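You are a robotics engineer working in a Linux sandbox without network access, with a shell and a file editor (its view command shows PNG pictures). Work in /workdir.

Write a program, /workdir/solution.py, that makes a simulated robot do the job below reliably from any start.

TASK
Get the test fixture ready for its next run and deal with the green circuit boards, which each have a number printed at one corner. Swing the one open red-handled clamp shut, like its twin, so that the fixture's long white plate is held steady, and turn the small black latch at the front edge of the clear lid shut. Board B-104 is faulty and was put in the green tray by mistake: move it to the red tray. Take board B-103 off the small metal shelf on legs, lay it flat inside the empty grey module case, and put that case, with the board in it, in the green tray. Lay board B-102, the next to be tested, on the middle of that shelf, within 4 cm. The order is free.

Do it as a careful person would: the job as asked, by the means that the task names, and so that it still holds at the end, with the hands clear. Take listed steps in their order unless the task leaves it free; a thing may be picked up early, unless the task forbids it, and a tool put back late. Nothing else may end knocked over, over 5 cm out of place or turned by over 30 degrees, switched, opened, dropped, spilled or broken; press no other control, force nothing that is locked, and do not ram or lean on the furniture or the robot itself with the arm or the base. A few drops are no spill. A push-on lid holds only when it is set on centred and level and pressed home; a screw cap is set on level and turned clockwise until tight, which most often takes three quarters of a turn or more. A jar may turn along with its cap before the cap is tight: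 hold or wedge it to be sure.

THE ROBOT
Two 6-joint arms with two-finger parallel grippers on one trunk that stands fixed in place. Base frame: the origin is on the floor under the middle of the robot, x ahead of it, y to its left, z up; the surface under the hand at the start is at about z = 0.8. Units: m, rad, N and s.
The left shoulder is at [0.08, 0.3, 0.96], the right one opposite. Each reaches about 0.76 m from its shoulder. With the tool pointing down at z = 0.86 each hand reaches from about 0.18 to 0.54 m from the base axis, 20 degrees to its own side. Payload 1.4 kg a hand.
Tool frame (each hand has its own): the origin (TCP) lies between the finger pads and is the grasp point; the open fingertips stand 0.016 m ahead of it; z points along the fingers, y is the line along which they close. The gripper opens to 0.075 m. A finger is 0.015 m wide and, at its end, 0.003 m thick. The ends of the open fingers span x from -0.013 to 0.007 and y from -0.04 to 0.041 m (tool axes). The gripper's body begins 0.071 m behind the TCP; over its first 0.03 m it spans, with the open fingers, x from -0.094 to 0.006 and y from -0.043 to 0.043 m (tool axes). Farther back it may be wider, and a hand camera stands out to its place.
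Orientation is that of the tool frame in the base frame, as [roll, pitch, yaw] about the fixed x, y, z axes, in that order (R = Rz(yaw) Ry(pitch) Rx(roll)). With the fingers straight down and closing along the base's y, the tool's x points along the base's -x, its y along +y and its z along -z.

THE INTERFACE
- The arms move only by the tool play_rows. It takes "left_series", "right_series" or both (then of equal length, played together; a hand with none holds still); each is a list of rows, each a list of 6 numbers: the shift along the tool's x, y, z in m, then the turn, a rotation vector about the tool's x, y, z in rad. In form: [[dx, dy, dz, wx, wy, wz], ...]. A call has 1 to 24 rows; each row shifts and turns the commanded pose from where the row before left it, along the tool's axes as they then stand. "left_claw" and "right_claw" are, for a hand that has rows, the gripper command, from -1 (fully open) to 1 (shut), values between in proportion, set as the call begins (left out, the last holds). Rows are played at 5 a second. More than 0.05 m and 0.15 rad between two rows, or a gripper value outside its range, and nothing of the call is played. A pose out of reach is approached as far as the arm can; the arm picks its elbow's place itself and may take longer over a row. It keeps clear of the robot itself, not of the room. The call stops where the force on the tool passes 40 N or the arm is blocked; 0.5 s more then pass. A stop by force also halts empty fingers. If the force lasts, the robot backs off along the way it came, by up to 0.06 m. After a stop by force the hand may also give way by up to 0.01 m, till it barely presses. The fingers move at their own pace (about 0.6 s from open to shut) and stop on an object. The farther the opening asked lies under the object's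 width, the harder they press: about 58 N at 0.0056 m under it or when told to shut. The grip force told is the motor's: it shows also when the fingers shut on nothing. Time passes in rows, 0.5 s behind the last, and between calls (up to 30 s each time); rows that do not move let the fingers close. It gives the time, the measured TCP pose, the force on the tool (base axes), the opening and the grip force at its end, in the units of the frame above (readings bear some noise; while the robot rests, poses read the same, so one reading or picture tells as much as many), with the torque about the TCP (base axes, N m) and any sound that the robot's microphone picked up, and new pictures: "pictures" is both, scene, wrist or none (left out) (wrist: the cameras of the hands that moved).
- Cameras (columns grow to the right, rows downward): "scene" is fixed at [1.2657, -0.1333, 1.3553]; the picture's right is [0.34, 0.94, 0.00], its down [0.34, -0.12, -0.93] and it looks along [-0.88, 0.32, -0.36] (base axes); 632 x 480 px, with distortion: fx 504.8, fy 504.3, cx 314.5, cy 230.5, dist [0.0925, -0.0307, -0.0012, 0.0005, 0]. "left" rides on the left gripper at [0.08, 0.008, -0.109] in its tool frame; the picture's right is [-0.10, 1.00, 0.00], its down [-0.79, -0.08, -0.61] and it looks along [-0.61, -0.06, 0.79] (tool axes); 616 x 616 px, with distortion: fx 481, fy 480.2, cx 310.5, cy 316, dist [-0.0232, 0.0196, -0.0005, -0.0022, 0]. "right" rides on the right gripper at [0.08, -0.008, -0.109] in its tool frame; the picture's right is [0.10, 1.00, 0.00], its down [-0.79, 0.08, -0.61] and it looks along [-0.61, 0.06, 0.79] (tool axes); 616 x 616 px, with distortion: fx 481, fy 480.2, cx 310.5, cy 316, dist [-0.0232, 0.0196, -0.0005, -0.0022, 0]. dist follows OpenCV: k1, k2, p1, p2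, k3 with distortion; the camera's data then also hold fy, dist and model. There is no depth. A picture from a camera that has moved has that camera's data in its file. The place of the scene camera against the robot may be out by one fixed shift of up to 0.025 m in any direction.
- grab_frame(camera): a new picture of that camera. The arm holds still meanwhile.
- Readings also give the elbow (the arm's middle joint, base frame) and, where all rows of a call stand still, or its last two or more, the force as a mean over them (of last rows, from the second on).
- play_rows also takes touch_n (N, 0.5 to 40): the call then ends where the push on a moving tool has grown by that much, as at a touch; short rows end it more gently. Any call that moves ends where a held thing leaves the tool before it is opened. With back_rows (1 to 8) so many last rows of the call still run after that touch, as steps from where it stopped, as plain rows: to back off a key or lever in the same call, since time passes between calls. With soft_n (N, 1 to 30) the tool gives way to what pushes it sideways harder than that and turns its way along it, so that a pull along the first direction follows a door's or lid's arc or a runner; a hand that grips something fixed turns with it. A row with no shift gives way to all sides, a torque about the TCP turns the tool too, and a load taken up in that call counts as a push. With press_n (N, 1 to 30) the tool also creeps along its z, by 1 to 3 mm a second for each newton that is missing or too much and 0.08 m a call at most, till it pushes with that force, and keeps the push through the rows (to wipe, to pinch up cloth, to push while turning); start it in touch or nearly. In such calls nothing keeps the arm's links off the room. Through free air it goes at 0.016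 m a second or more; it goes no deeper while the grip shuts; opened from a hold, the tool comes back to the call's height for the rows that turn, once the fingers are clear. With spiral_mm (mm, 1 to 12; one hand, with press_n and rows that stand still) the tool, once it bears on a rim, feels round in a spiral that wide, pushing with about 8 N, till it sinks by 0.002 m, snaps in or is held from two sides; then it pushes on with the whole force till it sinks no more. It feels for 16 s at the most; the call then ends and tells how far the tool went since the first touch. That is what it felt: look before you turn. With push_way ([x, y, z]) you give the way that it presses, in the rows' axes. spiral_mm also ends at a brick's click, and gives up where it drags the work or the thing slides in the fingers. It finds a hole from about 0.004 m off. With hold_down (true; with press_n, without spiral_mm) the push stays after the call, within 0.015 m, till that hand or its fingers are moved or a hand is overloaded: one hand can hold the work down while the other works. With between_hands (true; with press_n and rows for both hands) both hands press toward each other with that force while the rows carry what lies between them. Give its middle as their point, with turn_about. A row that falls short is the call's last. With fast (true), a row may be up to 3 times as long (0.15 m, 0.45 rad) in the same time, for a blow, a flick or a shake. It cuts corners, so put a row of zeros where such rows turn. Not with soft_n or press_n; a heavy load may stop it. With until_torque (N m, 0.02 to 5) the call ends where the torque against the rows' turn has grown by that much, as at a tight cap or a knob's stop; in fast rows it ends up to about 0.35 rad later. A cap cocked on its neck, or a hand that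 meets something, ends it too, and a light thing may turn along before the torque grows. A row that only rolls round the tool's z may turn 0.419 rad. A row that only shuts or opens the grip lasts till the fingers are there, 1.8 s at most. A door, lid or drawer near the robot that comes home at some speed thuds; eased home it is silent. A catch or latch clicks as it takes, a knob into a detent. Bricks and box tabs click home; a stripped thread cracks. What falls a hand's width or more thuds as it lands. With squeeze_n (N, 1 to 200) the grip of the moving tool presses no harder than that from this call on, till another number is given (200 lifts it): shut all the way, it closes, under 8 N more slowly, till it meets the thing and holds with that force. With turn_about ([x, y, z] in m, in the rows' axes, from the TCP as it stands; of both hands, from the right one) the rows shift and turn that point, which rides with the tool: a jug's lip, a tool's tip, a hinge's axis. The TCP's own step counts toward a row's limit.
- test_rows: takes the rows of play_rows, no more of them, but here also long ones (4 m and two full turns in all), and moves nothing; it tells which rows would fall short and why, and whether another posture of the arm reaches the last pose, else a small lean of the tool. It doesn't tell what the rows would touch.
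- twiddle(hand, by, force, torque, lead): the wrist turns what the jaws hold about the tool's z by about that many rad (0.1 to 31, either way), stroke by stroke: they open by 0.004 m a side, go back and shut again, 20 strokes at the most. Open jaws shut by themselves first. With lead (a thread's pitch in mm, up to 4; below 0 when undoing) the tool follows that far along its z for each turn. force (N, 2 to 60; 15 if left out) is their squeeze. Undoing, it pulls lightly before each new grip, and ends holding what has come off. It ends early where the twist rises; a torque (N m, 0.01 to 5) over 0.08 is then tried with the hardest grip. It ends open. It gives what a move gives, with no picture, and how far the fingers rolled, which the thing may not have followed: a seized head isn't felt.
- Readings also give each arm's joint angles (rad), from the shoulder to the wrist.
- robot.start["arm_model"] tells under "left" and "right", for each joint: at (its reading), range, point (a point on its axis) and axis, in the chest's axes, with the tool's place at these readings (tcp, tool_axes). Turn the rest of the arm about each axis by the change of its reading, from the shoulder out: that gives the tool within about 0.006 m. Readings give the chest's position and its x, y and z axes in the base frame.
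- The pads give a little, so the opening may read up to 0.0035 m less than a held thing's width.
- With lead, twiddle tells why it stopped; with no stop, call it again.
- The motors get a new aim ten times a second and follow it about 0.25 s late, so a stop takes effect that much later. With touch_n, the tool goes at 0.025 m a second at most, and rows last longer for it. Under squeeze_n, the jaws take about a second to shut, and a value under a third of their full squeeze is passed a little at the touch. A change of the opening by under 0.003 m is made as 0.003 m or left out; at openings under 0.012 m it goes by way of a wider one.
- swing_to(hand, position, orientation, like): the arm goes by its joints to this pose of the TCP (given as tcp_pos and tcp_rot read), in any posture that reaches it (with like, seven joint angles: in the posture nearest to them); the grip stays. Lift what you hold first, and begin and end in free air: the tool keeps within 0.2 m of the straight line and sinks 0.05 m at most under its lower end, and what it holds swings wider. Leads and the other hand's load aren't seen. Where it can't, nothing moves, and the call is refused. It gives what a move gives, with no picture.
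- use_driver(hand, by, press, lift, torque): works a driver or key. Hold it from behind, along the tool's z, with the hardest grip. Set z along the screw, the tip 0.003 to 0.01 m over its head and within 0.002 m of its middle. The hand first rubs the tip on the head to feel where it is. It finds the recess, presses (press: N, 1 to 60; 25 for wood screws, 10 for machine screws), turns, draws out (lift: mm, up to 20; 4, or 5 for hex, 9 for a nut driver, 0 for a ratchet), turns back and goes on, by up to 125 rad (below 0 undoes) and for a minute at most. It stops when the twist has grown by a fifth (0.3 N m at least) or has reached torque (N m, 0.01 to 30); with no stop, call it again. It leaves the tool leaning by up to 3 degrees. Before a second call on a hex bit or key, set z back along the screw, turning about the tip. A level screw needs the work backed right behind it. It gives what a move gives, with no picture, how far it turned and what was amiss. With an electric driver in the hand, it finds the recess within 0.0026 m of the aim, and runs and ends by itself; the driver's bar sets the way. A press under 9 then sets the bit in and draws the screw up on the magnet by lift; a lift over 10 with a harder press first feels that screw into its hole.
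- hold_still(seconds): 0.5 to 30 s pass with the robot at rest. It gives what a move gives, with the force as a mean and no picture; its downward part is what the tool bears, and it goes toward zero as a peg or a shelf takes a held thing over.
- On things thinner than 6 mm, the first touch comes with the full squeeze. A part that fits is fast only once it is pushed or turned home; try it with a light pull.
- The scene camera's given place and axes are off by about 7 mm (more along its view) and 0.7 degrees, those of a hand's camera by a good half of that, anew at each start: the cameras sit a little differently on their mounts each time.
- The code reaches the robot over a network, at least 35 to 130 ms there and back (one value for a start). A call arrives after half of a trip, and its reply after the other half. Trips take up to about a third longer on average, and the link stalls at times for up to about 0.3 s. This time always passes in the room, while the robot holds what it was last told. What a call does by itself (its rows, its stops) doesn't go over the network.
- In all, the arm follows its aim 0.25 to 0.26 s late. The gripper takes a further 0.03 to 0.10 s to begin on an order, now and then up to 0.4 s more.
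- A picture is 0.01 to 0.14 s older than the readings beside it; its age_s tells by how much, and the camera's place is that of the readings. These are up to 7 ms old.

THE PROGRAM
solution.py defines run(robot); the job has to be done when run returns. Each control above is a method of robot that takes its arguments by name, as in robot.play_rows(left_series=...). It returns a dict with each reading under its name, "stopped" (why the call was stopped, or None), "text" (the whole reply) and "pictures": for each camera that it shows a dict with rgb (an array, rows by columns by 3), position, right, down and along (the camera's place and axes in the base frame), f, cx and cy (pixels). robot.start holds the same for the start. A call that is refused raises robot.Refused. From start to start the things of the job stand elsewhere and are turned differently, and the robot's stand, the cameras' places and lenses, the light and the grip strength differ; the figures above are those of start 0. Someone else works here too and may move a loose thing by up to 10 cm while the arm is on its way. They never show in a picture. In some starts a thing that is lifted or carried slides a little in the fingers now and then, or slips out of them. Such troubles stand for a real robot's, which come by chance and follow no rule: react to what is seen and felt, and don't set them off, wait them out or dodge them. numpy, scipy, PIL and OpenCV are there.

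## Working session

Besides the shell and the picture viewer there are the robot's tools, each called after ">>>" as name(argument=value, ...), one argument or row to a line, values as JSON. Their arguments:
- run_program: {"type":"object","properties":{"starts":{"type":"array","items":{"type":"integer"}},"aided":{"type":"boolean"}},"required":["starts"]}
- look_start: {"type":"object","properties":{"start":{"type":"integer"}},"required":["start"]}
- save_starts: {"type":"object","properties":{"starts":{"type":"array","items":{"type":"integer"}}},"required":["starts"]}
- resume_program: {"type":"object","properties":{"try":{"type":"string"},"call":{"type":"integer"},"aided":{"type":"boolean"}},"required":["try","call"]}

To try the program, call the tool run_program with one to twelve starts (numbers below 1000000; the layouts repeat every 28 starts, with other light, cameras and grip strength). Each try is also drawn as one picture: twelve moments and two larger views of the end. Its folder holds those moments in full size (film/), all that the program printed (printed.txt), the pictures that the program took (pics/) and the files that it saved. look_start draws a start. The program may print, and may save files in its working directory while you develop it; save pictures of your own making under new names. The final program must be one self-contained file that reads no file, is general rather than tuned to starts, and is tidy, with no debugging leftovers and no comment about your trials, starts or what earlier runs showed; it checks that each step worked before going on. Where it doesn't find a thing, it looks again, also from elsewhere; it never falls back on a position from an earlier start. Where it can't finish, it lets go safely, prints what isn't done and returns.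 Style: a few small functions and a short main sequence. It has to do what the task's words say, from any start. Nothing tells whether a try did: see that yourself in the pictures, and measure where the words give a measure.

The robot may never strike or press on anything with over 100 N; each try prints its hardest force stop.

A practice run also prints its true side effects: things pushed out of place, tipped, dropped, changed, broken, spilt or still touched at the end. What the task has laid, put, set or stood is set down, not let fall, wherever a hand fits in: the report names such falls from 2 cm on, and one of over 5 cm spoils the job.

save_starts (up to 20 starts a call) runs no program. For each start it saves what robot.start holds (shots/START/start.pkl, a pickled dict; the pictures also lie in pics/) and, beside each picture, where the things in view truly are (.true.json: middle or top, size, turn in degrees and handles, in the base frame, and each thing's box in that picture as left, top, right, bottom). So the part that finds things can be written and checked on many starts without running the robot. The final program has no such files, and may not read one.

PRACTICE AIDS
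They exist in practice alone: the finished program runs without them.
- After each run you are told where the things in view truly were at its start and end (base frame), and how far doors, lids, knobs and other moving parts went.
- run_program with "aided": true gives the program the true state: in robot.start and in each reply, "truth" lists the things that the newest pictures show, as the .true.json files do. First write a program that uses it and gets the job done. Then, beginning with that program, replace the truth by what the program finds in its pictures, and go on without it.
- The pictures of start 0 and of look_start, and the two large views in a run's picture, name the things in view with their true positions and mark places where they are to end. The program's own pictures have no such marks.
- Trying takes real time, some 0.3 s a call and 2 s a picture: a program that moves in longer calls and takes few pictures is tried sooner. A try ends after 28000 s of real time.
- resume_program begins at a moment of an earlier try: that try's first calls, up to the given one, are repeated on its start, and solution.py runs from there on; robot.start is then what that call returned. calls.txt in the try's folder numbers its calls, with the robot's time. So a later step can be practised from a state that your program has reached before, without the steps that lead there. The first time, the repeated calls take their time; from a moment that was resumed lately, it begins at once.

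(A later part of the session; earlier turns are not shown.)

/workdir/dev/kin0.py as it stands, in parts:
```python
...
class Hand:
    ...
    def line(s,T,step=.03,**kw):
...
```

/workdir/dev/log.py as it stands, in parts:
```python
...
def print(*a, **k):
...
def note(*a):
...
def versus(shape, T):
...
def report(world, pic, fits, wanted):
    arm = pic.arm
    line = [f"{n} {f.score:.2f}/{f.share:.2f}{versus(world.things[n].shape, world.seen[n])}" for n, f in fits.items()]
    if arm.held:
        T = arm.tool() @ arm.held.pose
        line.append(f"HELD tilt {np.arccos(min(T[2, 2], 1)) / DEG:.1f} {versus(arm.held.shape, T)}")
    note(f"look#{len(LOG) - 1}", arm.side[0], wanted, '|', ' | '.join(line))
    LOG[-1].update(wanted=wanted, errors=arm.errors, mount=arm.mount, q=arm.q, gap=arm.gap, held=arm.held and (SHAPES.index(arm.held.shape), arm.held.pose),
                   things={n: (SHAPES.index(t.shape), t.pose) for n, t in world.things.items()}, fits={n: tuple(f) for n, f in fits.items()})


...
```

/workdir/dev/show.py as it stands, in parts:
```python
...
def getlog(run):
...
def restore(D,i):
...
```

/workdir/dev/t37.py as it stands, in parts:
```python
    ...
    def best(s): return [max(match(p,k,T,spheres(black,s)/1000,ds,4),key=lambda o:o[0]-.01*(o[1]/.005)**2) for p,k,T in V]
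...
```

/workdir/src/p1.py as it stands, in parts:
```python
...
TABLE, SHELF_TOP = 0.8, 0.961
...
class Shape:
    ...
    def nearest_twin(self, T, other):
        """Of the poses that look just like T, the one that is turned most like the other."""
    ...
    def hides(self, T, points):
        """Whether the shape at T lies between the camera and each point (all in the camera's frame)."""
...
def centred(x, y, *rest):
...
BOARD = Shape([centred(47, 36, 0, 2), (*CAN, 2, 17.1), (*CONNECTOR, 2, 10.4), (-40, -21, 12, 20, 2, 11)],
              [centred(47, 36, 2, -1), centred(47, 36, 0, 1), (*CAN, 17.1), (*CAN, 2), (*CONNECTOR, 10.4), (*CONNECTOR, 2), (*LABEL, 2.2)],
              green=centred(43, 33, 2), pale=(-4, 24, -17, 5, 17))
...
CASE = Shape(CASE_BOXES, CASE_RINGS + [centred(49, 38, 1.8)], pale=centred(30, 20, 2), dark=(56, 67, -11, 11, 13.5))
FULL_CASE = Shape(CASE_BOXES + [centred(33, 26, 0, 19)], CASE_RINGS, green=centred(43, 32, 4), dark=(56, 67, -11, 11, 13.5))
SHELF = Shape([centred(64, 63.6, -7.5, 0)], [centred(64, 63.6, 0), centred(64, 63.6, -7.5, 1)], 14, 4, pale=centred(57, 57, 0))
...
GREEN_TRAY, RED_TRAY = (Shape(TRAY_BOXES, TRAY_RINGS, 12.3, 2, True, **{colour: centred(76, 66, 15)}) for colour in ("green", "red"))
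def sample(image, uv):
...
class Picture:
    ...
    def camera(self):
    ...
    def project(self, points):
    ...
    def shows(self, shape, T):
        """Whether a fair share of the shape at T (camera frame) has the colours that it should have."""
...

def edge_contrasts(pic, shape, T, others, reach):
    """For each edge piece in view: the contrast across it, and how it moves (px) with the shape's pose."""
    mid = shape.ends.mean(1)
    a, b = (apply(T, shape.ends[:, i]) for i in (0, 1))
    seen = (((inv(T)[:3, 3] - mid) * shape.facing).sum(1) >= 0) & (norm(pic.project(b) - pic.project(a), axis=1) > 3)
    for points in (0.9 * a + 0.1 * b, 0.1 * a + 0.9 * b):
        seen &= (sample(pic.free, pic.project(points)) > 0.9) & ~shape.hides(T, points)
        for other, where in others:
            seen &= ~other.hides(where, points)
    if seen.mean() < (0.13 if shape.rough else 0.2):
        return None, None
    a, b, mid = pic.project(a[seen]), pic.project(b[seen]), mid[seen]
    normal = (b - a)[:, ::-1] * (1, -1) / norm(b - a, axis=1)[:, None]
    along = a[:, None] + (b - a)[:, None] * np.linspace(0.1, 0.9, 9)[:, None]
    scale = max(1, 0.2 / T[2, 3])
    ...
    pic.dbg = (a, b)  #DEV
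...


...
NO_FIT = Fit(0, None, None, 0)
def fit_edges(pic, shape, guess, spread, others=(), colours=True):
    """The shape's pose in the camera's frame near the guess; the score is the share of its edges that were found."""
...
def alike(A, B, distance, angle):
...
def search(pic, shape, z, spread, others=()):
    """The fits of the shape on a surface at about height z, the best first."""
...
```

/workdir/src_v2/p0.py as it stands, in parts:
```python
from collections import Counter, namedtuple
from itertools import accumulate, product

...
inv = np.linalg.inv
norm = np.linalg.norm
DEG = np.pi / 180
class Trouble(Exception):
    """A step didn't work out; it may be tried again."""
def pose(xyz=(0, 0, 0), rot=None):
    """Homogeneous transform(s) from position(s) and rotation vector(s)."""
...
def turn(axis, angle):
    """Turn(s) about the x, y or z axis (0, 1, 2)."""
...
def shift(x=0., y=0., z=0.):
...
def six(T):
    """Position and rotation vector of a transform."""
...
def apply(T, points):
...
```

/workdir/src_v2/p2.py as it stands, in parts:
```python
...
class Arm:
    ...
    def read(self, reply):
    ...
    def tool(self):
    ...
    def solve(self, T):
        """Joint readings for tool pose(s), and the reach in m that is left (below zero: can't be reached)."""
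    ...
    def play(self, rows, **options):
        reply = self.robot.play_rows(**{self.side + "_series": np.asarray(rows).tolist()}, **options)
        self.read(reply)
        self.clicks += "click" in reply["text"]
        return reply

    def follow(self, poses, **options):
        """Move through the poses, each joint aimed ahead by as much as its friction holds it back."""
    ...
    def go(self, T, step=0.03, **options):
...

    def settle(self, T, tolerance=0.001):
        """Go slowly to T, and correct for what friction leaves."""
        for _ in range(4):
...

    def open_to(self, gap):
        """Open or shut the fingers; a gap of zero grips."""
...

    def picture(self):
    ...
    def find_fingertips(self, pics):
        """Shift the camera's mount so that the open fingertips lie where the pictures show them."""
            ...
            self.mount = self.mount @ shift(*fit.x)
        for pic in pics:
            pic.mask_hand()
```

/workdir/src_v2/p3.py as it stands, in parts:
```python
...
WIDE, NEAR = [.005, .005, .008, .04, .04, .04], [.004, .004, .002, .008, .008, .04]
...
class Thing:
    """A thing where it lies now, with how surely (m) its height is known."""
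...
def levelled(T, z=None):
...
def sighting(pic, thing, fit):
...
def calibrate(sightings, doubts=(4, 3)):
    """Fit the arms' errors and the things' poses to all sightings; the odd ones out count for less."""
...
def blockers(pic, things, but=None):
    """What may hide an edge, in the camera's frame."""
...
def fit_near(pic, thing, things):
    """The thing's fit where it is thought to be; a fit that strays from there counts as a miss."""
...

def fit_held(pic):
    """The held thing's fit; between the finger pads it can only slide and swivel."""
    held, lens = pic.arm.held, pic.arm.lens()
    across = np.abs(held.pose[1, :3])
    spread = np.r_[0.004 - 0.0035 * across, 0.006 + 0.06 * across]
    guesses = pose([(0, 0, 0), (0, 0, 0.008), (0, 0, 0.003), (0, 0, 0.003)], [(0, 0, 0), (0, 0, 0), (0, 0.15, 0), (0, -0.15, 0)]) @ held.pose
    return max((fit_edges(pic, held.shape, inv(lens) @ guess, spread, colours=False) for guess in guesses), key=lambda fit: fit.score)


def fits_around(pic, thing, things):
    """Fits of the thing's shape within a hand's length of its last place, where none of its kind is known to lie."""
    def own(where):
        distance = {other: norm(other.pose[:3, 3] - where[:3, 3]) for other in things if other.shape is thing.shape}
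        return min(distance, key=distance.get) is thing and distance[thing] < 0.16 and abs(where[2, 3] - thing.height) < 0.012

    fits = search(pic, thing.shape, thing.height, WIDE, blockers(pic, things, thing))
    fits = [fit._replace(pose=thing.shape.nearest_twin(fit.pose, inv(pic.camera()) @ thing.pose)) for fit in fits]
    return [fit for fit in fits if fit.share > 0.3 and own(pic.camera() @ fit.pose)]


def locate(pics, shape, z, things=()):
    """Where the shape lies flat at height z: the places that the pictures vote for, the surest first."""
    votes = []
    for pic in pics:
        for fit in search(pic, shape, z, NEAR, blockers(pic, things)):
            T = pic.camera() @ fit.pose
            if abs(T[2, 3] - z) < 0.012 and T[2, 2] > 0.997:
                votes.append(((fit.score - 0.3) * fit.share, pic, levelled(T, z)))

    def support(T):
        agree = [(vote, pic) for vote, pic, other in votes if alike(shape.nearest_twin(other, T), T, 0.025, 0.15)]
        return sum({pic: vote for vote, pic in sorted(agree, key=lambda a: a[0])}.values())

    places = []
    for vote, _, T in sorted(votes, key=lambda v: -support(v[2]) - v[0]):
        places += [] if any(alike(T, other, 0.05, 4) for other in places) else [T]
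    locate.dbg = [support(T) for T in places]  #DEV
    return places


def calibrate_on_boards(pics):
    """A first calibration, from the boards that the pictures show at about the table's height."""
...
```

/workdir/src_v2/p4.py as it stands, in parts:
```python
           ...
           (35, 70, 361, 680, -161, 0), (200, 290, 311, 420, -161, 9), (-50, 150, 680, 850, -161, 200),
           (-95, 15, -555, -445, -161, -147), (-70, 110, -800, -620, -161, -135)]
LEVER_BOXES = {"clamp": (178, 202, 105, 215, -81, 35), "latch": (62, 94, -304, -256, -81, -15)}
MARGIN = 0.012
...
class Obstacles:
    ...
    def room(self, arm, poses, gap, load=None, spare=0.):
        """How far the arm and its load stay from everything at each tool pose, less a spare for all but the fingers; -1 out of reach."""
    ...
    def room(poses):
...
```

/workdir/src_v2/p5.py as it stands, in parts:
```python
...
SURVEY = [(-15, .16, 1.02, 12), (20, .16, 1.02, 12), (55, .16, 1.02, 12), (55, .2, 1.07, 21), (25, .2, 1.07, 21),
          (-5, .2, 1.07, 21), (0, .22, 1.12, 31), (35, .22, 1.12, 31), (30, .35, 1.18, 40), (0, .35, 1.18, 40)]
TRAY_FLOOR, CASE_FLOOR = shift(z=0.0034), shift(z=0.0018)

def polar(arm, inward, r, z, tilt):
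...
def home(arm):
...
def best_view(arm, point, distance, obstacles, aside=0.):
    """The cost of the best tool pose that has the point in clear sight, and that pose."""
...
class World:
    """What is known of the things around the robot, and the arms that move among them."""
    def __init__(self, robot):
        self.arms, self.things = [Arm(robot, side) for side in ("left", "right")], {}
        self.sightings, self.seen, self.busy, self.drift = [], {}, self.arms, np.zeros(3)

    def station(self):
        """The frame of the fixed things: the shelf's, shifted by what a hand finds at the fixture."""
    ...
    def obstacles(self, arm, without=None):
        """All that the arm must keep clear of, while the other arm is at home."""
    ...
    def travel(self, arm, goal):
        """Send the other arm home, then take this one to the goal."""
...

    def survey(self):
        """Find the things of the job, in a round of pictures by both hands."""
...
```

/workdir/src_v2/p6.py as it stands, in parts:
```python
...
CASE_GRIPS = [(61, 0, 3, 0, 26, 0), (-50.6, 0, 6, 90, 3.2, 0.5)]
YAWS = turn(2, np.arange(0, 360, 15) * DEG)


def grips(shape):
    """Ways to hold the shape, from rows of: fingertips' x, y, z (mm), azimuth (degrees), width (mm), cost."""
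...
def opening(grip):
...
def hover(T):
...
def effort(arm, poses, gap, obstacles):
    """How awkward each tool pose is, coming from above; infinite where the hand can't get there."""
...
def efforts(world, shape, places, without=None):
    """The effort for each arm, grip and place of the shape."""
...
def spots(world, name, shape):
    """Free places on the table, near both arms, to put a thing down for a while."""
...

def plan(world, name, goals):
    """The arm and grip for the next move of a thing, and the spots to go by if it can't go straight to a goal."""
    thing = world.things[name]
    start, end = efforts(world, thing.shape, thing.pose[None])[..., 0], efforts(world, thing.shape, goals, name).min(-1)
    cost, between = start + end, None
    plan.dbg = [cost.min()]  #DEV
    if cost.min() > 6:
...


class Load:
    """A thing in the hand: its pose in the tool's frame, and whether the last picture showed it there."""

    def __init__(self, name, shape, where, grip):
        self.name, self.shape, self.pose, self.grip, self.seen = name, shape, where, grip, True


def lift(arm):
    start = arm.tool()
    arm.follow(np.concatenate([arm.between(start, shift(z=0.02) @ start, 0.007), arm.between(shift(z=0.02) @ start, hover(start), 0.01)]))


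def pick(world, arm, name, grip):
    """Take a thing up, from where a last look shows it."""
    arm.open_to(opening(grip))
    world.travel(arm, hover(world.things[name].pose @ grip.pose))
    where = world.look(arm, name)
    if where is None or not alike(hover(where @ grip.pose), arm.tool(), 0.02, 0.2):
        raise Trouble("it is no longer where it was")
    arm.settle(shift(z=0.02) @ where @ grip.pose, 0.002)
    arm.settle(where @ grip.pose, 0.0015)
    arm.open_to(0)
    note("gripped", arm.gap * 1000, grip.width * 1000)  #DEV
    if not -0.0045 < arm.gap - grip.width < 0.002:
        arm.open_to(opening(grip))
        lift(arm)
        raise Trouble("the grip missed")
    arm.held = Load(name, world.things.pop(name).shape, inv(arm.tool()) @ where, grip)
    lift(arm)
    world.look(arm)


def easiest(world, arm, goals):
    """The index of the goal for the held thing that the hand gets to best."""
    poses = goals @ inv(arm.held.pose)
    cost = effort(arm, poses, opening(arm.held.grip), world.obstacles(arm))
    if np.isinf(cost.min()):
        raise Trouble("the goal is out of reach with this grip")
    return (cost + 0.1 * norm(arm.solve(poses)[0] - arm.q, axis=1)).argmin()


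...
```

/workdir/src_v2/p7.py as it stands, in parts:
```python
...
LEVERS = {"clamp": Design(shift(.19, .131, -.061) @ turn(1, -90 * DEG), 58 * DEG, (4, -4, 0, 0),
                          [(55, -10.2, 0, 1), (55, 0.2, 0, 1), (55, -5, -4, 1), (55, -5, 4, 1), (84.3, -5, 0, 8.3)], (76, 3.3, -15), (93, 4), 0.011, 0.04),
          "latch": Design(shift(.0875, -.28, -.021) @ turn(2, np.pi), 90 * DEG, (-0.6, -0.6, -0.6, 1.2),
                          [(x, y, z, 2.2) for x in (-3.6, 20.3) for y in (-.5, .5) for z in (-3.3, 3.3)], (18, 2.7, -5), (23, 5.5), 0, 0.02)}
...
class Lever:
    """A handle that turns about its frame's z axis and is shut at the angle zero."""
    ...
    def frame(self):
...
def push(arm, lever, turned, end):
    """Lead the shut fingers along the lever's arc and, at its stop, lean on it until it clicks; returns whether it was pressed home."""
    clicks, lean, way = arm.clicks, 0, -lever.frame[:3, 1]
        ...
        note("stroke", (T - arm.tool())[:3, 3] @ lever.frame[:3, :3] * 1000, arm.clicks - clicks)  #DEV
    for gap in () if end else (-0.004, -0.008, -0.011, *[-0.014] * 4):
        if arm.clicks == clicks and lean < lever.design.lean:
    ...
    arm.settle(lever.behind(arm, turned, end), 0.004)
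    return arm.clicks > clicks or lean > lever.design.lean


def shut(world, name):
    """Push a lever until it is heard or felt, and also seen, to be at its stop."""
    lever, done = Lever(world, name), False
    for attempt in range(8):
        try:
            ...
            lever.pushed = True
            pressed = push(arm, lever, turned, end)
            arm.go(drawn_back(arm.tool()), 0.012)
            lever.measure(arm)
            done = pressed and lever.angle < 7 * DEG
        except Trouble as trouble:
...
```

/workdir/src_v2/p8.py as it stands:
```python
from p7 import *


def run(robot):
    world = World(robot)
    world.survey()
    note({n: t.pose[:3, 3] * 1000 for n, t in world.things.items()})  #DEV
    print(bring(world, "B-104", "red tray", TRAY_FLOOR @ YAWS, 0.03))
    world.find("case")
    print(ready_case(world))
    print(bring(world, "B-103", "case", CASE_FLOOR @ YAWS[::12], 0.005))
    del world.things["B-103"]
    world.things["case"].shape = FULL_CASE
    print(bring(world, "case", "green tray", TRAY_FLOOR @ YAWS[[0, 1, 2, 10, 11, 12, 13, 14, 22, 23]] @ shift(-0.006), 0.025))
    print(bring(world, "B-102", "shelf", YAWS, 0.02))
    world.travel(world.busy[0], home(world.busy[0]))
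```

```bash
cd /workdir; cp src_v2/p1.py src/p1.py; python3 - <<'E'
def sub(f,a,b):
    p=open(f).read(); assert p.count(a)==1,(f,a,p.count(a)); open(f,'w').write(p.replace(a,b))
def cut(f,a,b,new):
    p=open(f).read(); i=p.index(a); j=p.index(b,i) if b else len(p); open(f,'w').write(p[:i]+new+p[j:])
# p1: visibility on its own
cut('src/p1.py','def edge_contrasts','    normal = (b - a)','''def edges_in_view(pic, shape, T, others):
    """Which edge pieces of the shape at T the picture shows."""
    a, b = (apply(T, shape.ends[:, i]) for i in (0, 1))
    seen = (((inv(T)[:3, 3] - shape.ends.mean(1)) * shape.facing).sum(1) >= 0) & (norm(pic.project(b) - pic.project(a), axis=1) > 3)
    for points in (0.9 * a + 0.1 * b, 0.1 * a + 0.9 * b):
        seen &= (sample(pic.free, pic.project(points)) > 0.9) & ~shape.hides(T, points)
        for other, where in others:
            seen &= ~other.hides(where, points)
    return seen


def edge_contrasts(pic, shape, T, others, reach):
    """For each edge piece in view: the contrast across it, and how it moves (px) with the shape's pose."""
    ends = shape.ends[edges_in_view(pic, shape, T, others)]
    if len(ends) < (0.13 if shape.rough else 0.2) * len(shape.ends):
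        return None, None
    a, b, mid = pic.project(apply(T, ends[:, 0])), pic.project(apply(T, ends[:, 1])), ends.mean(1)
''')
sub('src/p1.py','CASE_RINGS, green=centred(43, 32, 4), dark','CASE_RINGS, dark')
# p2
sub('src/p2.py','''        reply = self.robot.play_rows(**{self.side + "_series": np.asarray(rows).tolist()}, **options)
''','''        try:
            reply = self.robot.play_rows(**{self.side + "_series": np.asarray(rows).tolist()}, **options)
        except self.robot.Refused as refusal:
            raise Trouble(refusal)
''')
cut('src/p2.py','    def settle','    def open_to','''    def settle(self, T, tolerance, tries=4):
        """Go slowly to T and correct for what friction leaves; returns how far off the tool stays."""
        for _ in range(tries):
            self.go(T, 0.006)
            note("settle", (self.tool() - T)[:3, 3] * 1000, six(inv(T) @ self.tool())[3:] / DEG)  #DEV
            if alike(self.tool(), T, tolerance, 0.015):
                break
        return norm((self.tool() - T)[:3, 3])

''')
# p3
cut('src/p3.py','def fit_held','def locate','''def fit_held(pic):
    """The held thing's fit; between the finger pads it can only slide and swivel, and mostly it stays put."""
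    def trust(fit):
        T = lens @ fit.pose
        return fit.score - 50 * norm((held.pinched(T) - T)[:3, 3]) + 0.05 * alike(T, held.pose, 0.0015, 0.02)

    held, lens = pic.arm.held, pic.arm.lens()
    across = np.abs(held.pose[1, :3])
    spread = np.r_[0.004 - 0.0036 * across, 0.005 + 0.06 * across]
    slides = [(0, 0, 0, 0.3), (0, 0, 0, 1), *product((-0.005, 0.003), (0.003, 0.011), (-0.12, 0.12), [1]), (0, 0.006, 0, 1), (0, 0.013, 0, 1)]
    fits = [fit_edges(pic, held.shape, inv(lens) @ pose((x, 0, z), (0, swivel, 0)) @ held.pinched(held.pose), width * spread, colours=False)
            for x, z, swivel, width in slides]
    return max((fit for fit in fits if fit.score > 0.35), key=trust, default=NO_FIT)


def unclaimed(where, thing, things):
    """Whether no other thing of this one's kind is known to lie there."""
    return not any(alike(other.pose, where, 0.045, 4) for other in things if other.shape is thing.shape and other is not thing)


def fits_around(pic, thing, things):
    """Fits of the thing's shape within a hand's length of its last place, or fallen from there to the table."""
    found = []
    for z in [thing.height] + [TABLE] * (thing.height > TABLE + 0.02 and thing.shape is not SHELF):
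        for fit in search(pic, thing.shape, z, WIDE, blockers(pic, things, thing)):
            where = pic.camera() @ fit.pose
            if fit.share > 0.3 and norm((where - thing.pose)[:2, 3]) < 0.17 and -0.007 < where[2, 3] - z < 0.014 and unclaimed(where, thing, things):
                found.append(fit._replace(pose=thing.shape.nearest_twin(fit.pose, inv(pic.camera()) @ thing.pose)))
    return found


def best_fit(pic, thing, things):
    """The thing's fit where it was or, if one is clearly better, where it has been moved to."""
    def trust(fit):
        return fit.score * fit.share ** 0.3 - 0.1 * (not alike(pic.camera() @ fit.pose, thing.pose, 0.025, 0.3))

    return max((fit for fit in [fit_near(pic, thing, things), *fits_around(pic, thing, things)] if fit.score > 0.4), key=trust, default=NO_FIT)


''')
sub('src/p4.py','(-95, 15, -555, -445, -161, -147),','(-345, -205, 535, 850, -161, -135), (-95, 15, -555, -445, -161, -147),')
# p5
cut('src/p5.py','    def survey','','''    def look_round(self, shifted=0.):
        """A round of pictures by both hands."""
        pics = []
        for arm in self.arms:
            arm.open_to(0.075)
            for inward, *view in SURVEY:
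                self.travel(arm, polar(arm, inward + shifted, *view))
                pics.append(arm.picture())
        return pics

    def survey(self, shifted):
        """Calibrate the arms and find the things of the job."""
        pics, things = self.look_round(shifted), {}
        for arm in self.arms:
            arm.find_fingertips([pic for pic in pics if pic.arm is arm])
        sightings = calibrate_on_boards(pics)
        for arm in self.arms[::-1] if sightings else ():
            board = Counter(s.thing for s in sightings).most_common(1)[0][0]
            for aside in (0, -0.7, 0.7)[:max(0, 6 - sum(s.arm is arm for s in sightings))]:
                cost, view = best_view(arm, board.pose[:3, 3], 0.3, self.obstacles(arm), aside)
                if np.isfinite(cost):
                    self.travel(arm, view)
                    pics.append(arm.picture())
        self.sightings = calibrate_on_boards(pics)
        for name, shape, z in (("shelf", SHELF, SHELF_TOP), ("green tray", GREEN_TRAY, TABLE), ("red tray", RED_TRAY, TABLE), ("case", CASE, TABLE)):
            places = locate(pics, shape, z)
            if not places:
                raise Trouble(f"the {name} was not found")
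            things[name] = Thing(shape, shape.nearest_twin(places[0], np.eye(4)))
        things["B-104"], things["B-103"] = Thing(BOARD, things["green tray"].pose @ TRAY_FLOOR), Thing(BOARD, things["shelf"].pose)
        loose = [s.thing.pose for s in self.sightings if not alike(s.thing.pose, things["B-104"].pose, 0.1, 4)]
        if not loose:
            raise Trouble("B-102 was not found")
        self.things = {**things, "B-102": Thing(BOARD, levelled(min(loose, key=lambda T: norm(T[:2, 3])), TABLE))}

    def look(self, arm, wanted=None):
        """Take a picture and learn from it; returns whether it shows the wanted thing, which is also sought around its last place."""
        self.pic = pic = arm.picture()
        things = list(self.things.values())
        if arm.held:
            fit = fit_held(pic)
            note("held", fit, *([] if fit.pose is None else [(arm.lens() @ fit.pose - arm.held.pose)[:3, 3] * 1000]))  #DEV
            arm.held.pose = arm.lens() @ fit.pose if fit.score else arm.held.pose
        fits = {name: (best_fit if name == wanted else fit_near)(pic, thing, things) for name, thing in self.things.items()}
        fits = {name: fit for name, fit in fits.items() if fit.score > 0.4 and (fit.share > 0.3 or name == wanted)}
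        self.sightings += [sighting(pic, self.things[name], fit) for name, fit in fits.items()
                           if alike(pic.camera() @ fit.pose, self.things[name].pose, 0.02, 0.1)]
        calibrate(self.sightings, (10, 4, 3))
        self.seen = {name: levelled(pic.camera() @ fit.pose, TABLE if self.things[name].shape.rough else None) for name, fit in fits.items()}
        if wanted in fits and not alike(self.seen[wanted], self.things[wanted].pose, 0.004, 0.04):
            note("MOVED", wanted, (self.seen[wanted] - self.things[wanted].pose)[:3, 3] * 1000)  #DEV
            self.things[wanted] = Thing(self.things[wanted].shape, self.seen[wanted], 0.003)
            self.sightings.append(sighting(pic, self.things[wanted], fits[wanted]))
        report(self, pic, fits, wanted)  #DEV
        return wanted in fits

    def look_about(self, name):
        """Try for a good look at a thing, at its last place and then round about it."""
        thing = self.things[name]
        for x, y, aside in (0, 0, 0), (0, 0, 0.7), (-.08, 0, 0), (.08, 0, 0), (0, -.1, -0.4), (0, .1, 0.4):
            point, distance = thing.pose[:3, 3] + (x, y, 0), 0.19 + 1.7 * thing.shape.half[0]
            views = {arm: best_view(arm, point, distance, self.obstacles(arm), aside) for arm in self.arms}
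            arm = min(views, key=lambda arm: views[arm][0] - 0.3 * (arm in self.busy))
            if np.isfinite(views[arm][0]):
                self.travel(arm, views[arm][1])
                if self.look(arm, name):
                    return True
        return False

    def find(self, name):
        """Get a good look at a thing, searching the whole table if it isn't near its last place."""
        lost = self.things[name]
        if self.look_about(name):
            return
        others = [thing for thing in self.things.values() if thing is not lost]
        places = locate(self.look_round(self.chance.uniform(-10, 10)), lost.shape, TABLE + 0.002, others)
        for place in [T for T in places if unclaimed(T, lost, others) and alike(levelled(lost.pose, TABLE), T, 0.4, 4)][:2]:
            self.things[name] = Thing(lost.shape, place, 0.003)
            if self.look_about(name):
                return
        self.things[name] = lost
        raise Trouble(f"{name} was not found")
''')
sub('src/p5.py','''[], {}, self.arms, np.zeros(3)
''','''[], {}, self.arms, np.zeros(3)
        self.pic, self.chance = None, np.random.default_rng(0)
''')
sub('src/p3.py','''    for pic in pics:
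        for fit in search(pic, shape, z, NEAR''','''    for pic in (pic for pic in pics if pic.camera()[2, 3] > z + 0.1):
        for fit in search(pic, shape, z, NEAR''')
# p6
sub('src/p6.py','def plan(world, name, goals):','def plan(world, name, goals, whim):')
sub('src/p6.py','''if it can't go straight to a goal."""''','''if it can't go straight to a goal; whim varies the choice."""''')
sub('src/p6.py','''    cost, between = start + end, None
''','''    start = start + whim * world.chance.random(start.shape)
    cost, between = start + end, None
''')
cut('src/p6.py','class Load','','''class Load:
    """A thing in the hand, and its pose in the tool's frame."""

    def __init__(self, name, shape, where, grip):
        self.name, self.shape, self.grip = name, shape, grip
        self.pose = self.pinched(where)

    def pinched(self, T):
        """The pose next to T in which the thing sits centred and square between the pads."""
        return pose(*(six(T @ self.grip.pose) * (1, 0, 1, 0, 1, 0)).reshape(2, 3)) @ inv(self.grip.pose)


def grips_well(arm, grip):
    return max(grip.width - 0.0045, 0.0008) < arm.gap < grip.width + 0.002


def lift(arm):
    start = arm.tool()
    arm.follow(np.concatenate([arm.between(start, shift(z=0.02) @ start, 0.007), arm.between(shift(z=0.02) @ start, hover(start), 0.01)]))


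def pick(world, arm, name, grip):
    """Take a thing up, from where a last look shows it."""
    arm.open_to(opening(grip))
    world.travel(arm, hover(world.things[name].pose @ grip.pose))
    if not (world.look(arm, name) and alike(hover(world.seen[name] @ grip.pose), arm.tool(), 0.02, 0.2)):
        raise Trouble("it is no longer where it was")
    where = world.seen[name]
    arm.settle(shift(z=0.02) @ where @ grip.pose, 0.002)
    if arm.settle(where @ grip.pose, 0.0015, 2) > 0.005:
        raise Trouble("the fingers don't get down beside it")
    arm.open_to(0)
    note("gripped", arm.gap * 1000, grip.width * 1000)  #DEV
    if not grips_well(arm, grip):
        arm.open_to(opening(grip))
        raise Trouble("the grip missed")
    arm.held = Load(name, world.things.pop(name).shape, inv(arm.tool()) @ where, grip)
    lift(arm)
    world.look(arm)


def easiest(world, arm, goals):
    """The index of the goal for the held thing that the hand gets to best."""
    poses = goals @ inv(arm.held.pose)
    cost = effort(arm, poses, opening(arm.held.grip), world.obstacles(arm))
    if np.isinf(cost.min()):
        raise Trouble("the goal is out of reach with this grip")
    return (cost + 0.1 * norm(arm.solve(poses)[0] - arm.q, axis=1)).argmin()


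def sight_past_load(world, arm, support, near):
    """Look at the support from beside the pose near, where the load hides the least of it."""
    def worth(T):
        seen = edges_in_view(world.pic, thing.shape, inv(T @ arm.lens()) @ thing.pose, blockers(world.pic, []))
        return min(seen[lengthwise].mean(), seen[~lengthwise].mean()) - norm((T - near)[:3, 3] * (1, 1, 3))

    thing, steps = world.things[support], (-0.06, -0.03, 0, 0.03, 0.06)
    lengthwise, poses = np.ptp(thing.shape.ends[..., 0], axis=1) > 0, pose(list(product(steps, steps, (0, 0.03, 0.06)))) @ near
    poses = poses[(world.obstacles(arm).room(arm, poses, arm.gap, arm.held) > MARGIN) & (arm.solve(poses)[1] > 0.003)]
    for view in sorted([near, *poses], key=worth)[::-4][:3]:
        note("vantage", (view - near)[:3, 3] * 1000, worth(view))  #DEV
        world.travel(arm, view)
        if world.look(arm, support):
            return
    raise Trouble(f"the {support} is no longer where it was")


def release(world, arm, z=None):
    held, arm.held = arm.held, None
    world.things[held.name] = Thing(held.shape, levelled(arm.tool() @ held.pose, z), 0.003)
    arm.open_to(opening(held.grip))
    lift(arm)
    world.look(arm, held.name)


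def place(world, arm, support, places):
    """Set the held thing down at one of the places, which are given in its support's frame (None: the base frame)."""
    def goals():
        return levelled(world.things[support].pose) @ places if support else places

    def target(height=0.):
        return shift(z=height) @ goals()[goal] @ inv(arm.held.pose)

    for _ in range(3):
        goal = easiest(world, arm, goals())
        if support not in (None, "shelf"):
            sight_past_load(world, arm, support, hover(target()))
            goal = easiest(world, arm, goals())
        world.travel(arm, hover(target()))
        world.look(arm)
        arm.settle(target(0.02), 0.002)
        for _ in range(3):
            world.look(arm)
            if norm((target() - arm.tool())[:2, 3]) < (0.0008 if support == "case" else 0.004):
                break
            arm.settle(target(0.019), 0.0007)
        if arm.settle(target(-0.001), 0.0025, 2) < 0.006:
            return release(world, arm)
        lift(arm)
    raise Trouble("it doesn't go down into its place")


def recover(world):
    """After a trouble: note where a lost load fell, lift the hands clear, and set down what is still held."""
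    world.seen = {}
    for arm in world.busy:
        if arm.held and not grips_well(arm, arm.held.grip):
            over_shelf = SHELF.half[0] > abs((inv(world.station()) @ arm.tool() @ arm.held.pose)[:2, 3]).max()
            release(world, arm, SHELF_TOP if over_shelf else TABLE)
        if world.obstacles(arm).room(arm, arm.tool()[None], arm.gap, arm.held)[0] < MARGIN:
            lift(arm)
        if arm.held:
            world.look(arm)
            place(world, arm, None, spots(world, arm.held.name, arm.held.shape))


def bring(world, name, support, places, tolerance):
    """Bring a thing to one of the places in its support's frame (None: the base frame), unless it is seen there."""
    troubles = 0
    for _ in range(10):
        try:
            if troubles:
                recover(world)
            for wanted in (support, name):
                if wanted and wanted not in world.seen:
                    world.find(wanted)
            goals = world.things[support].pose @ places if support else places
            off = six(inv(goals) @ world.things[name].pose)
            if ((norm(off[:, :2], axis=1) < tolerance) & (abs(off[:, 2]) < 0.004) & (abs(off[:, 5]) < 0.2)).any():
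                return True
            arm, grip, between = plan(world, name, goals, 0.5 * troubles)
            note("PLAN", name, arm.side, grip.width, np.arccos(-grip.pose[2, 2]) / DEG, between is not None, np.hstack(plan.dbg))  #DEV
            pick(world, arm, name, grip)
            place(world, arm, *((support, places) if between is None else (None, between)))
        except Trouble as trouble:
            print(f"{name}: {trouble}")
            troubles += 1
    put_down_here(world)
    return False


def put_down_here(world):
    """The last resort for what a hand still holds: lower it until it touches, and let go."""
    for arm in (arm for arm in world.arms if arm.held):
        with suppress(Trouble):
            arm.go(shift(z=TABLE - (arm.tool() @ arm.held.pose)[2, 3]) @ arm.tool(), 0.005, touch_n=12)
        with suppress(Trouble):
            release(world, arm)


def ready_case(world):
    """Move the empty case to where a board goes in well, if it doesn't lie so."""
    with suppress(Trouble):
        world.find("case")
    now = efforts(world, BOARD, world.things["case"].pose @ SEATS).min()
    note("case ease", now)  #DEV
    if now > 1.35:
        places = spots(world, "case", CASE)
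        ease = np.min([efforts(world, BOARD, places @ seat, "case")[:, :len(grips(BOARD)) // 2] for seat in SEATS], (0, 1, 2))
        ease += 1.5 * norm(places[:, :3, 3] - world.things["case"].pose[:3, 3], axis=1)
        bring(world, "case", None, places[ease < ease.min() + 0.15], 0.02)


def fill_case(world):
    return bring(world, "B-103", "case", SEATS, 0.005)


def stow_case(world):
    """Put the case in the green tray, with the board as a part of it on the way."""
    seat = inv(world.things["case"].pose) @ world.things.pop("B-103").pose
    world.things["case"].shape = FULL_CASE
    stowed = bring(world, "case", "green tray", TRAY_FLOOR @ YAWS[[0, 1, 2, 10, 11, 12, 13, 14, 22, 23]] @ shift(-0.006), 0.025)
    world.things["case"].shape, world.things["B-103"] = CASE, Thing(BOARD, world.things["case"].pose @ seat, 0.003)
    return stowed
''')
sub('src/p6.py','''YAWS = turn(2, np.arange(0, 360, 15) * DEG)
''','''YAWS = turn(2, np.arange(0, 360, 15) * DEG)
SEATS = shift(z=0.0018) @ YAWS[::12]
''')
sub('src/p5.py','TRAY_FLOOR, CASE_FLOOR = shift(z=0.0034), shift(z=0.0018)','TRAY_FLOOR = shift(z=0.0034)')
sub('src/p0.py','from itertools','from contextlib import suppress\nfrom itertools')
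# p7
sub('src/p7.py','0.011, 0.04)','0.011, 0.055)')
sub('src/p7.py','''lean on it until it clicks; returns whether it was pressed home."""''','''lean on it; counts a click as two signs that it is home, a firm stop as one."""''')
sub('src/p7.py','return arm.clicks > clicks or lean > lever.design.lean','return 2 * (arm.clicks > clicks) + (lean > lever.design.lean)')
sub('src/p7.py','lever, done = Lever(world, name), False','lever, signs, done = Lever(world, name), 0, False')
sub('src/p7.py','pressed = push(','signs += push(')
sub('src/p7.py','done = pressed and','done = signs >= 2 and')
sub('src/p7.py','*[-0.014] * 4)','*[-0.014] * 6)')
open('src/p8.py','w').write('''from p7 import *


def get_bearings(world):
    for shifted in (0, 9, -9, 4):
        try:
            world.survey(shifted)
            note({n: t.pose[:3, 3] * 1000 for n, t in world.things.items()})  #DEV
            return True
        except Trouble as trouble:
            print(trouble)
    return False


def sort_boards(world):
    """See to B-104, B-103 and the case; what is seen to be in its place stays untouched."""
    world.seen = {}
    rejected, filled = bring(world, "B-104", "red tray", TRAY_FLOOR @ YAWS, 0.03), fill_case(world)
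    return {"B-104 in the red tray": rejected, "B-103 in the case": filled, "the case in the green tray": rejected and filled and stow_case(world)}


def run(robot):
    world = World(robot)
    if not get_bearings(world):
        return print("Not done: the whole job.")
    ready_case(world)
    sort_boards(world)
    done = {f"the {name} shut": shut(world, name) for name in LEVERS}
    done.update(sort_boards(world))
    done["B-102 on the shelf"] = done["B-103 in the case"] and bring(world, "B-102", "shelf", YAWS, 0.02)
    with suppress(Trouble):
        world.travel(world.busy[0], home(world.busy[0]))
    print("All done." if all(done.values()) else "Not done: " + ", ".join(step for step in done if not done[step]) + ".")
''')
sub('dev/log.py','''        line.append(f"HELD''','''        if 'case' in world.things and norm((T - world.things['case'].pose)[:3, 3]) < .1: line.append(f"fused {versus(CASE, world.things['case'].pose)}")
        line.append(f"HELD''')
E
cat > dev/t42.py <<'E'
"""held bench"""
from show import *
from p6 import *
from multiprocessing import Pool
cv2.setNumThreads(1)
def job2(run):
    D=getlog(run); out=[]; rng=np.random.default_rng(1); H=[(i,l) for i,l in enumerate(D['log']) if l.get('held')]
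    for i,l in H:
        if (run,i) not in GOLD: continue
        pic,things,l=restore(D,i); a=pic.arm; G=D['log'][GOLD[run,i]]['held'][1]; sh=a.held.shape
        grip=min(grips(sh),key=lambda g:norm(six(G@g.pose)*(1,1,1,.05,.05,.05)))
        for kind,d,sw in [('still',rng.normal(0,.001,3),0)]*1+[('small',np.array([rng.normal(0,.002),0,-rng.uniform(.002,.005)]),rng.normal(0,.02)),('big',np.array([rng.normal(0,.004),0,-rng.uniform(.006,.014)]),rng.normal(0,.05))]:
            a.held=Load('x',sh,shift(*d)@turn(1,sw)@G,grip); t=time.time(); f=fit_held(pic)
            e=np.zeros(3) if f.pose is None else (a.lens()@f.pose-G)[:3,3]*1000
            out.append((run,i,kind+(' board' if sh is BOARD else ' case'),f.score,time.time()-t,*e))
    return out
GOLD={}
for run,groups in {'006_start4':[([23],23),(range(28,43,3),33)],'007_start0':[([23,24,25],24),([31,32,33],32),([38,39,40,41],41),([47,48,49,50],49),([72,73,74],73)],'007_start4':[([23,24,25],23),([31,32,33],32),([40,41,42,43,44],43),([51,52,53,54],53),([84,85,86],85)]}.items():
    for idx,g in groups:
        for i in idx: GOLD[run,i]=g
if __name__=='__main__':
    R=sum(Pool(2).map(job2,sorted({r for r,_ in GOLD}),1),[])
    for k in sorted({r[2] for r in R}):
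        A=np.array([r[3:8] for r in R if r[2]==k]); ok=A[:,0]>.35; e=norm(A[:,2:],axis=1)
        print(f'{k:12s} n={len(A):3d} found {ok.mean():.2f} t {A[:,1].mean():.2f} err med {np.median(e[ok]):.1f} >2mm {(e[ok]>2).mean():.2f} bad:',sorted({f"{r[0][2]}{r[0][-1]}#{r[1]}:{r[3]:.2f}:{norm(r[5:8]):.0f}" for r in R if r[2]==k and (r[3]<.35 or norm(r[5:8])>2)})[:9])
E
./py dev/t42.py; python3 build.py log
```

```text
big board    n= 33 found 1.00 t 0.28 err med 0.2 >2mm 0.03 bad: ['70#74:0.50:3']
big case     n=  8 found 1.00 t 0.27 err med 0.8 >2mm 0.38 bad: ['74#52:0.58:3', '74#53:0.58:3', '74#54:0.55:2']
small board  n= 33 found 1.00 t 0.29 err med 0.2 >2mm 0.00 bad: []
small case   n=  8 found 1.00 t 0.28 err med 0.8 >2mm 0.38 bad: ['74#52:0.58:3', '74#53:0.58:3', '74#54:0.55:2']
still board  n= 33 found 1.00 t 0.30 err med 0.2 >2mm 0.00 bad: []
still case   n=  8 found 1.00 t 0.29 err med 0.5 >2mm 0.25 bad: ['74#52:0.58:3', '74#54:0.55:2']
1342 lines
```

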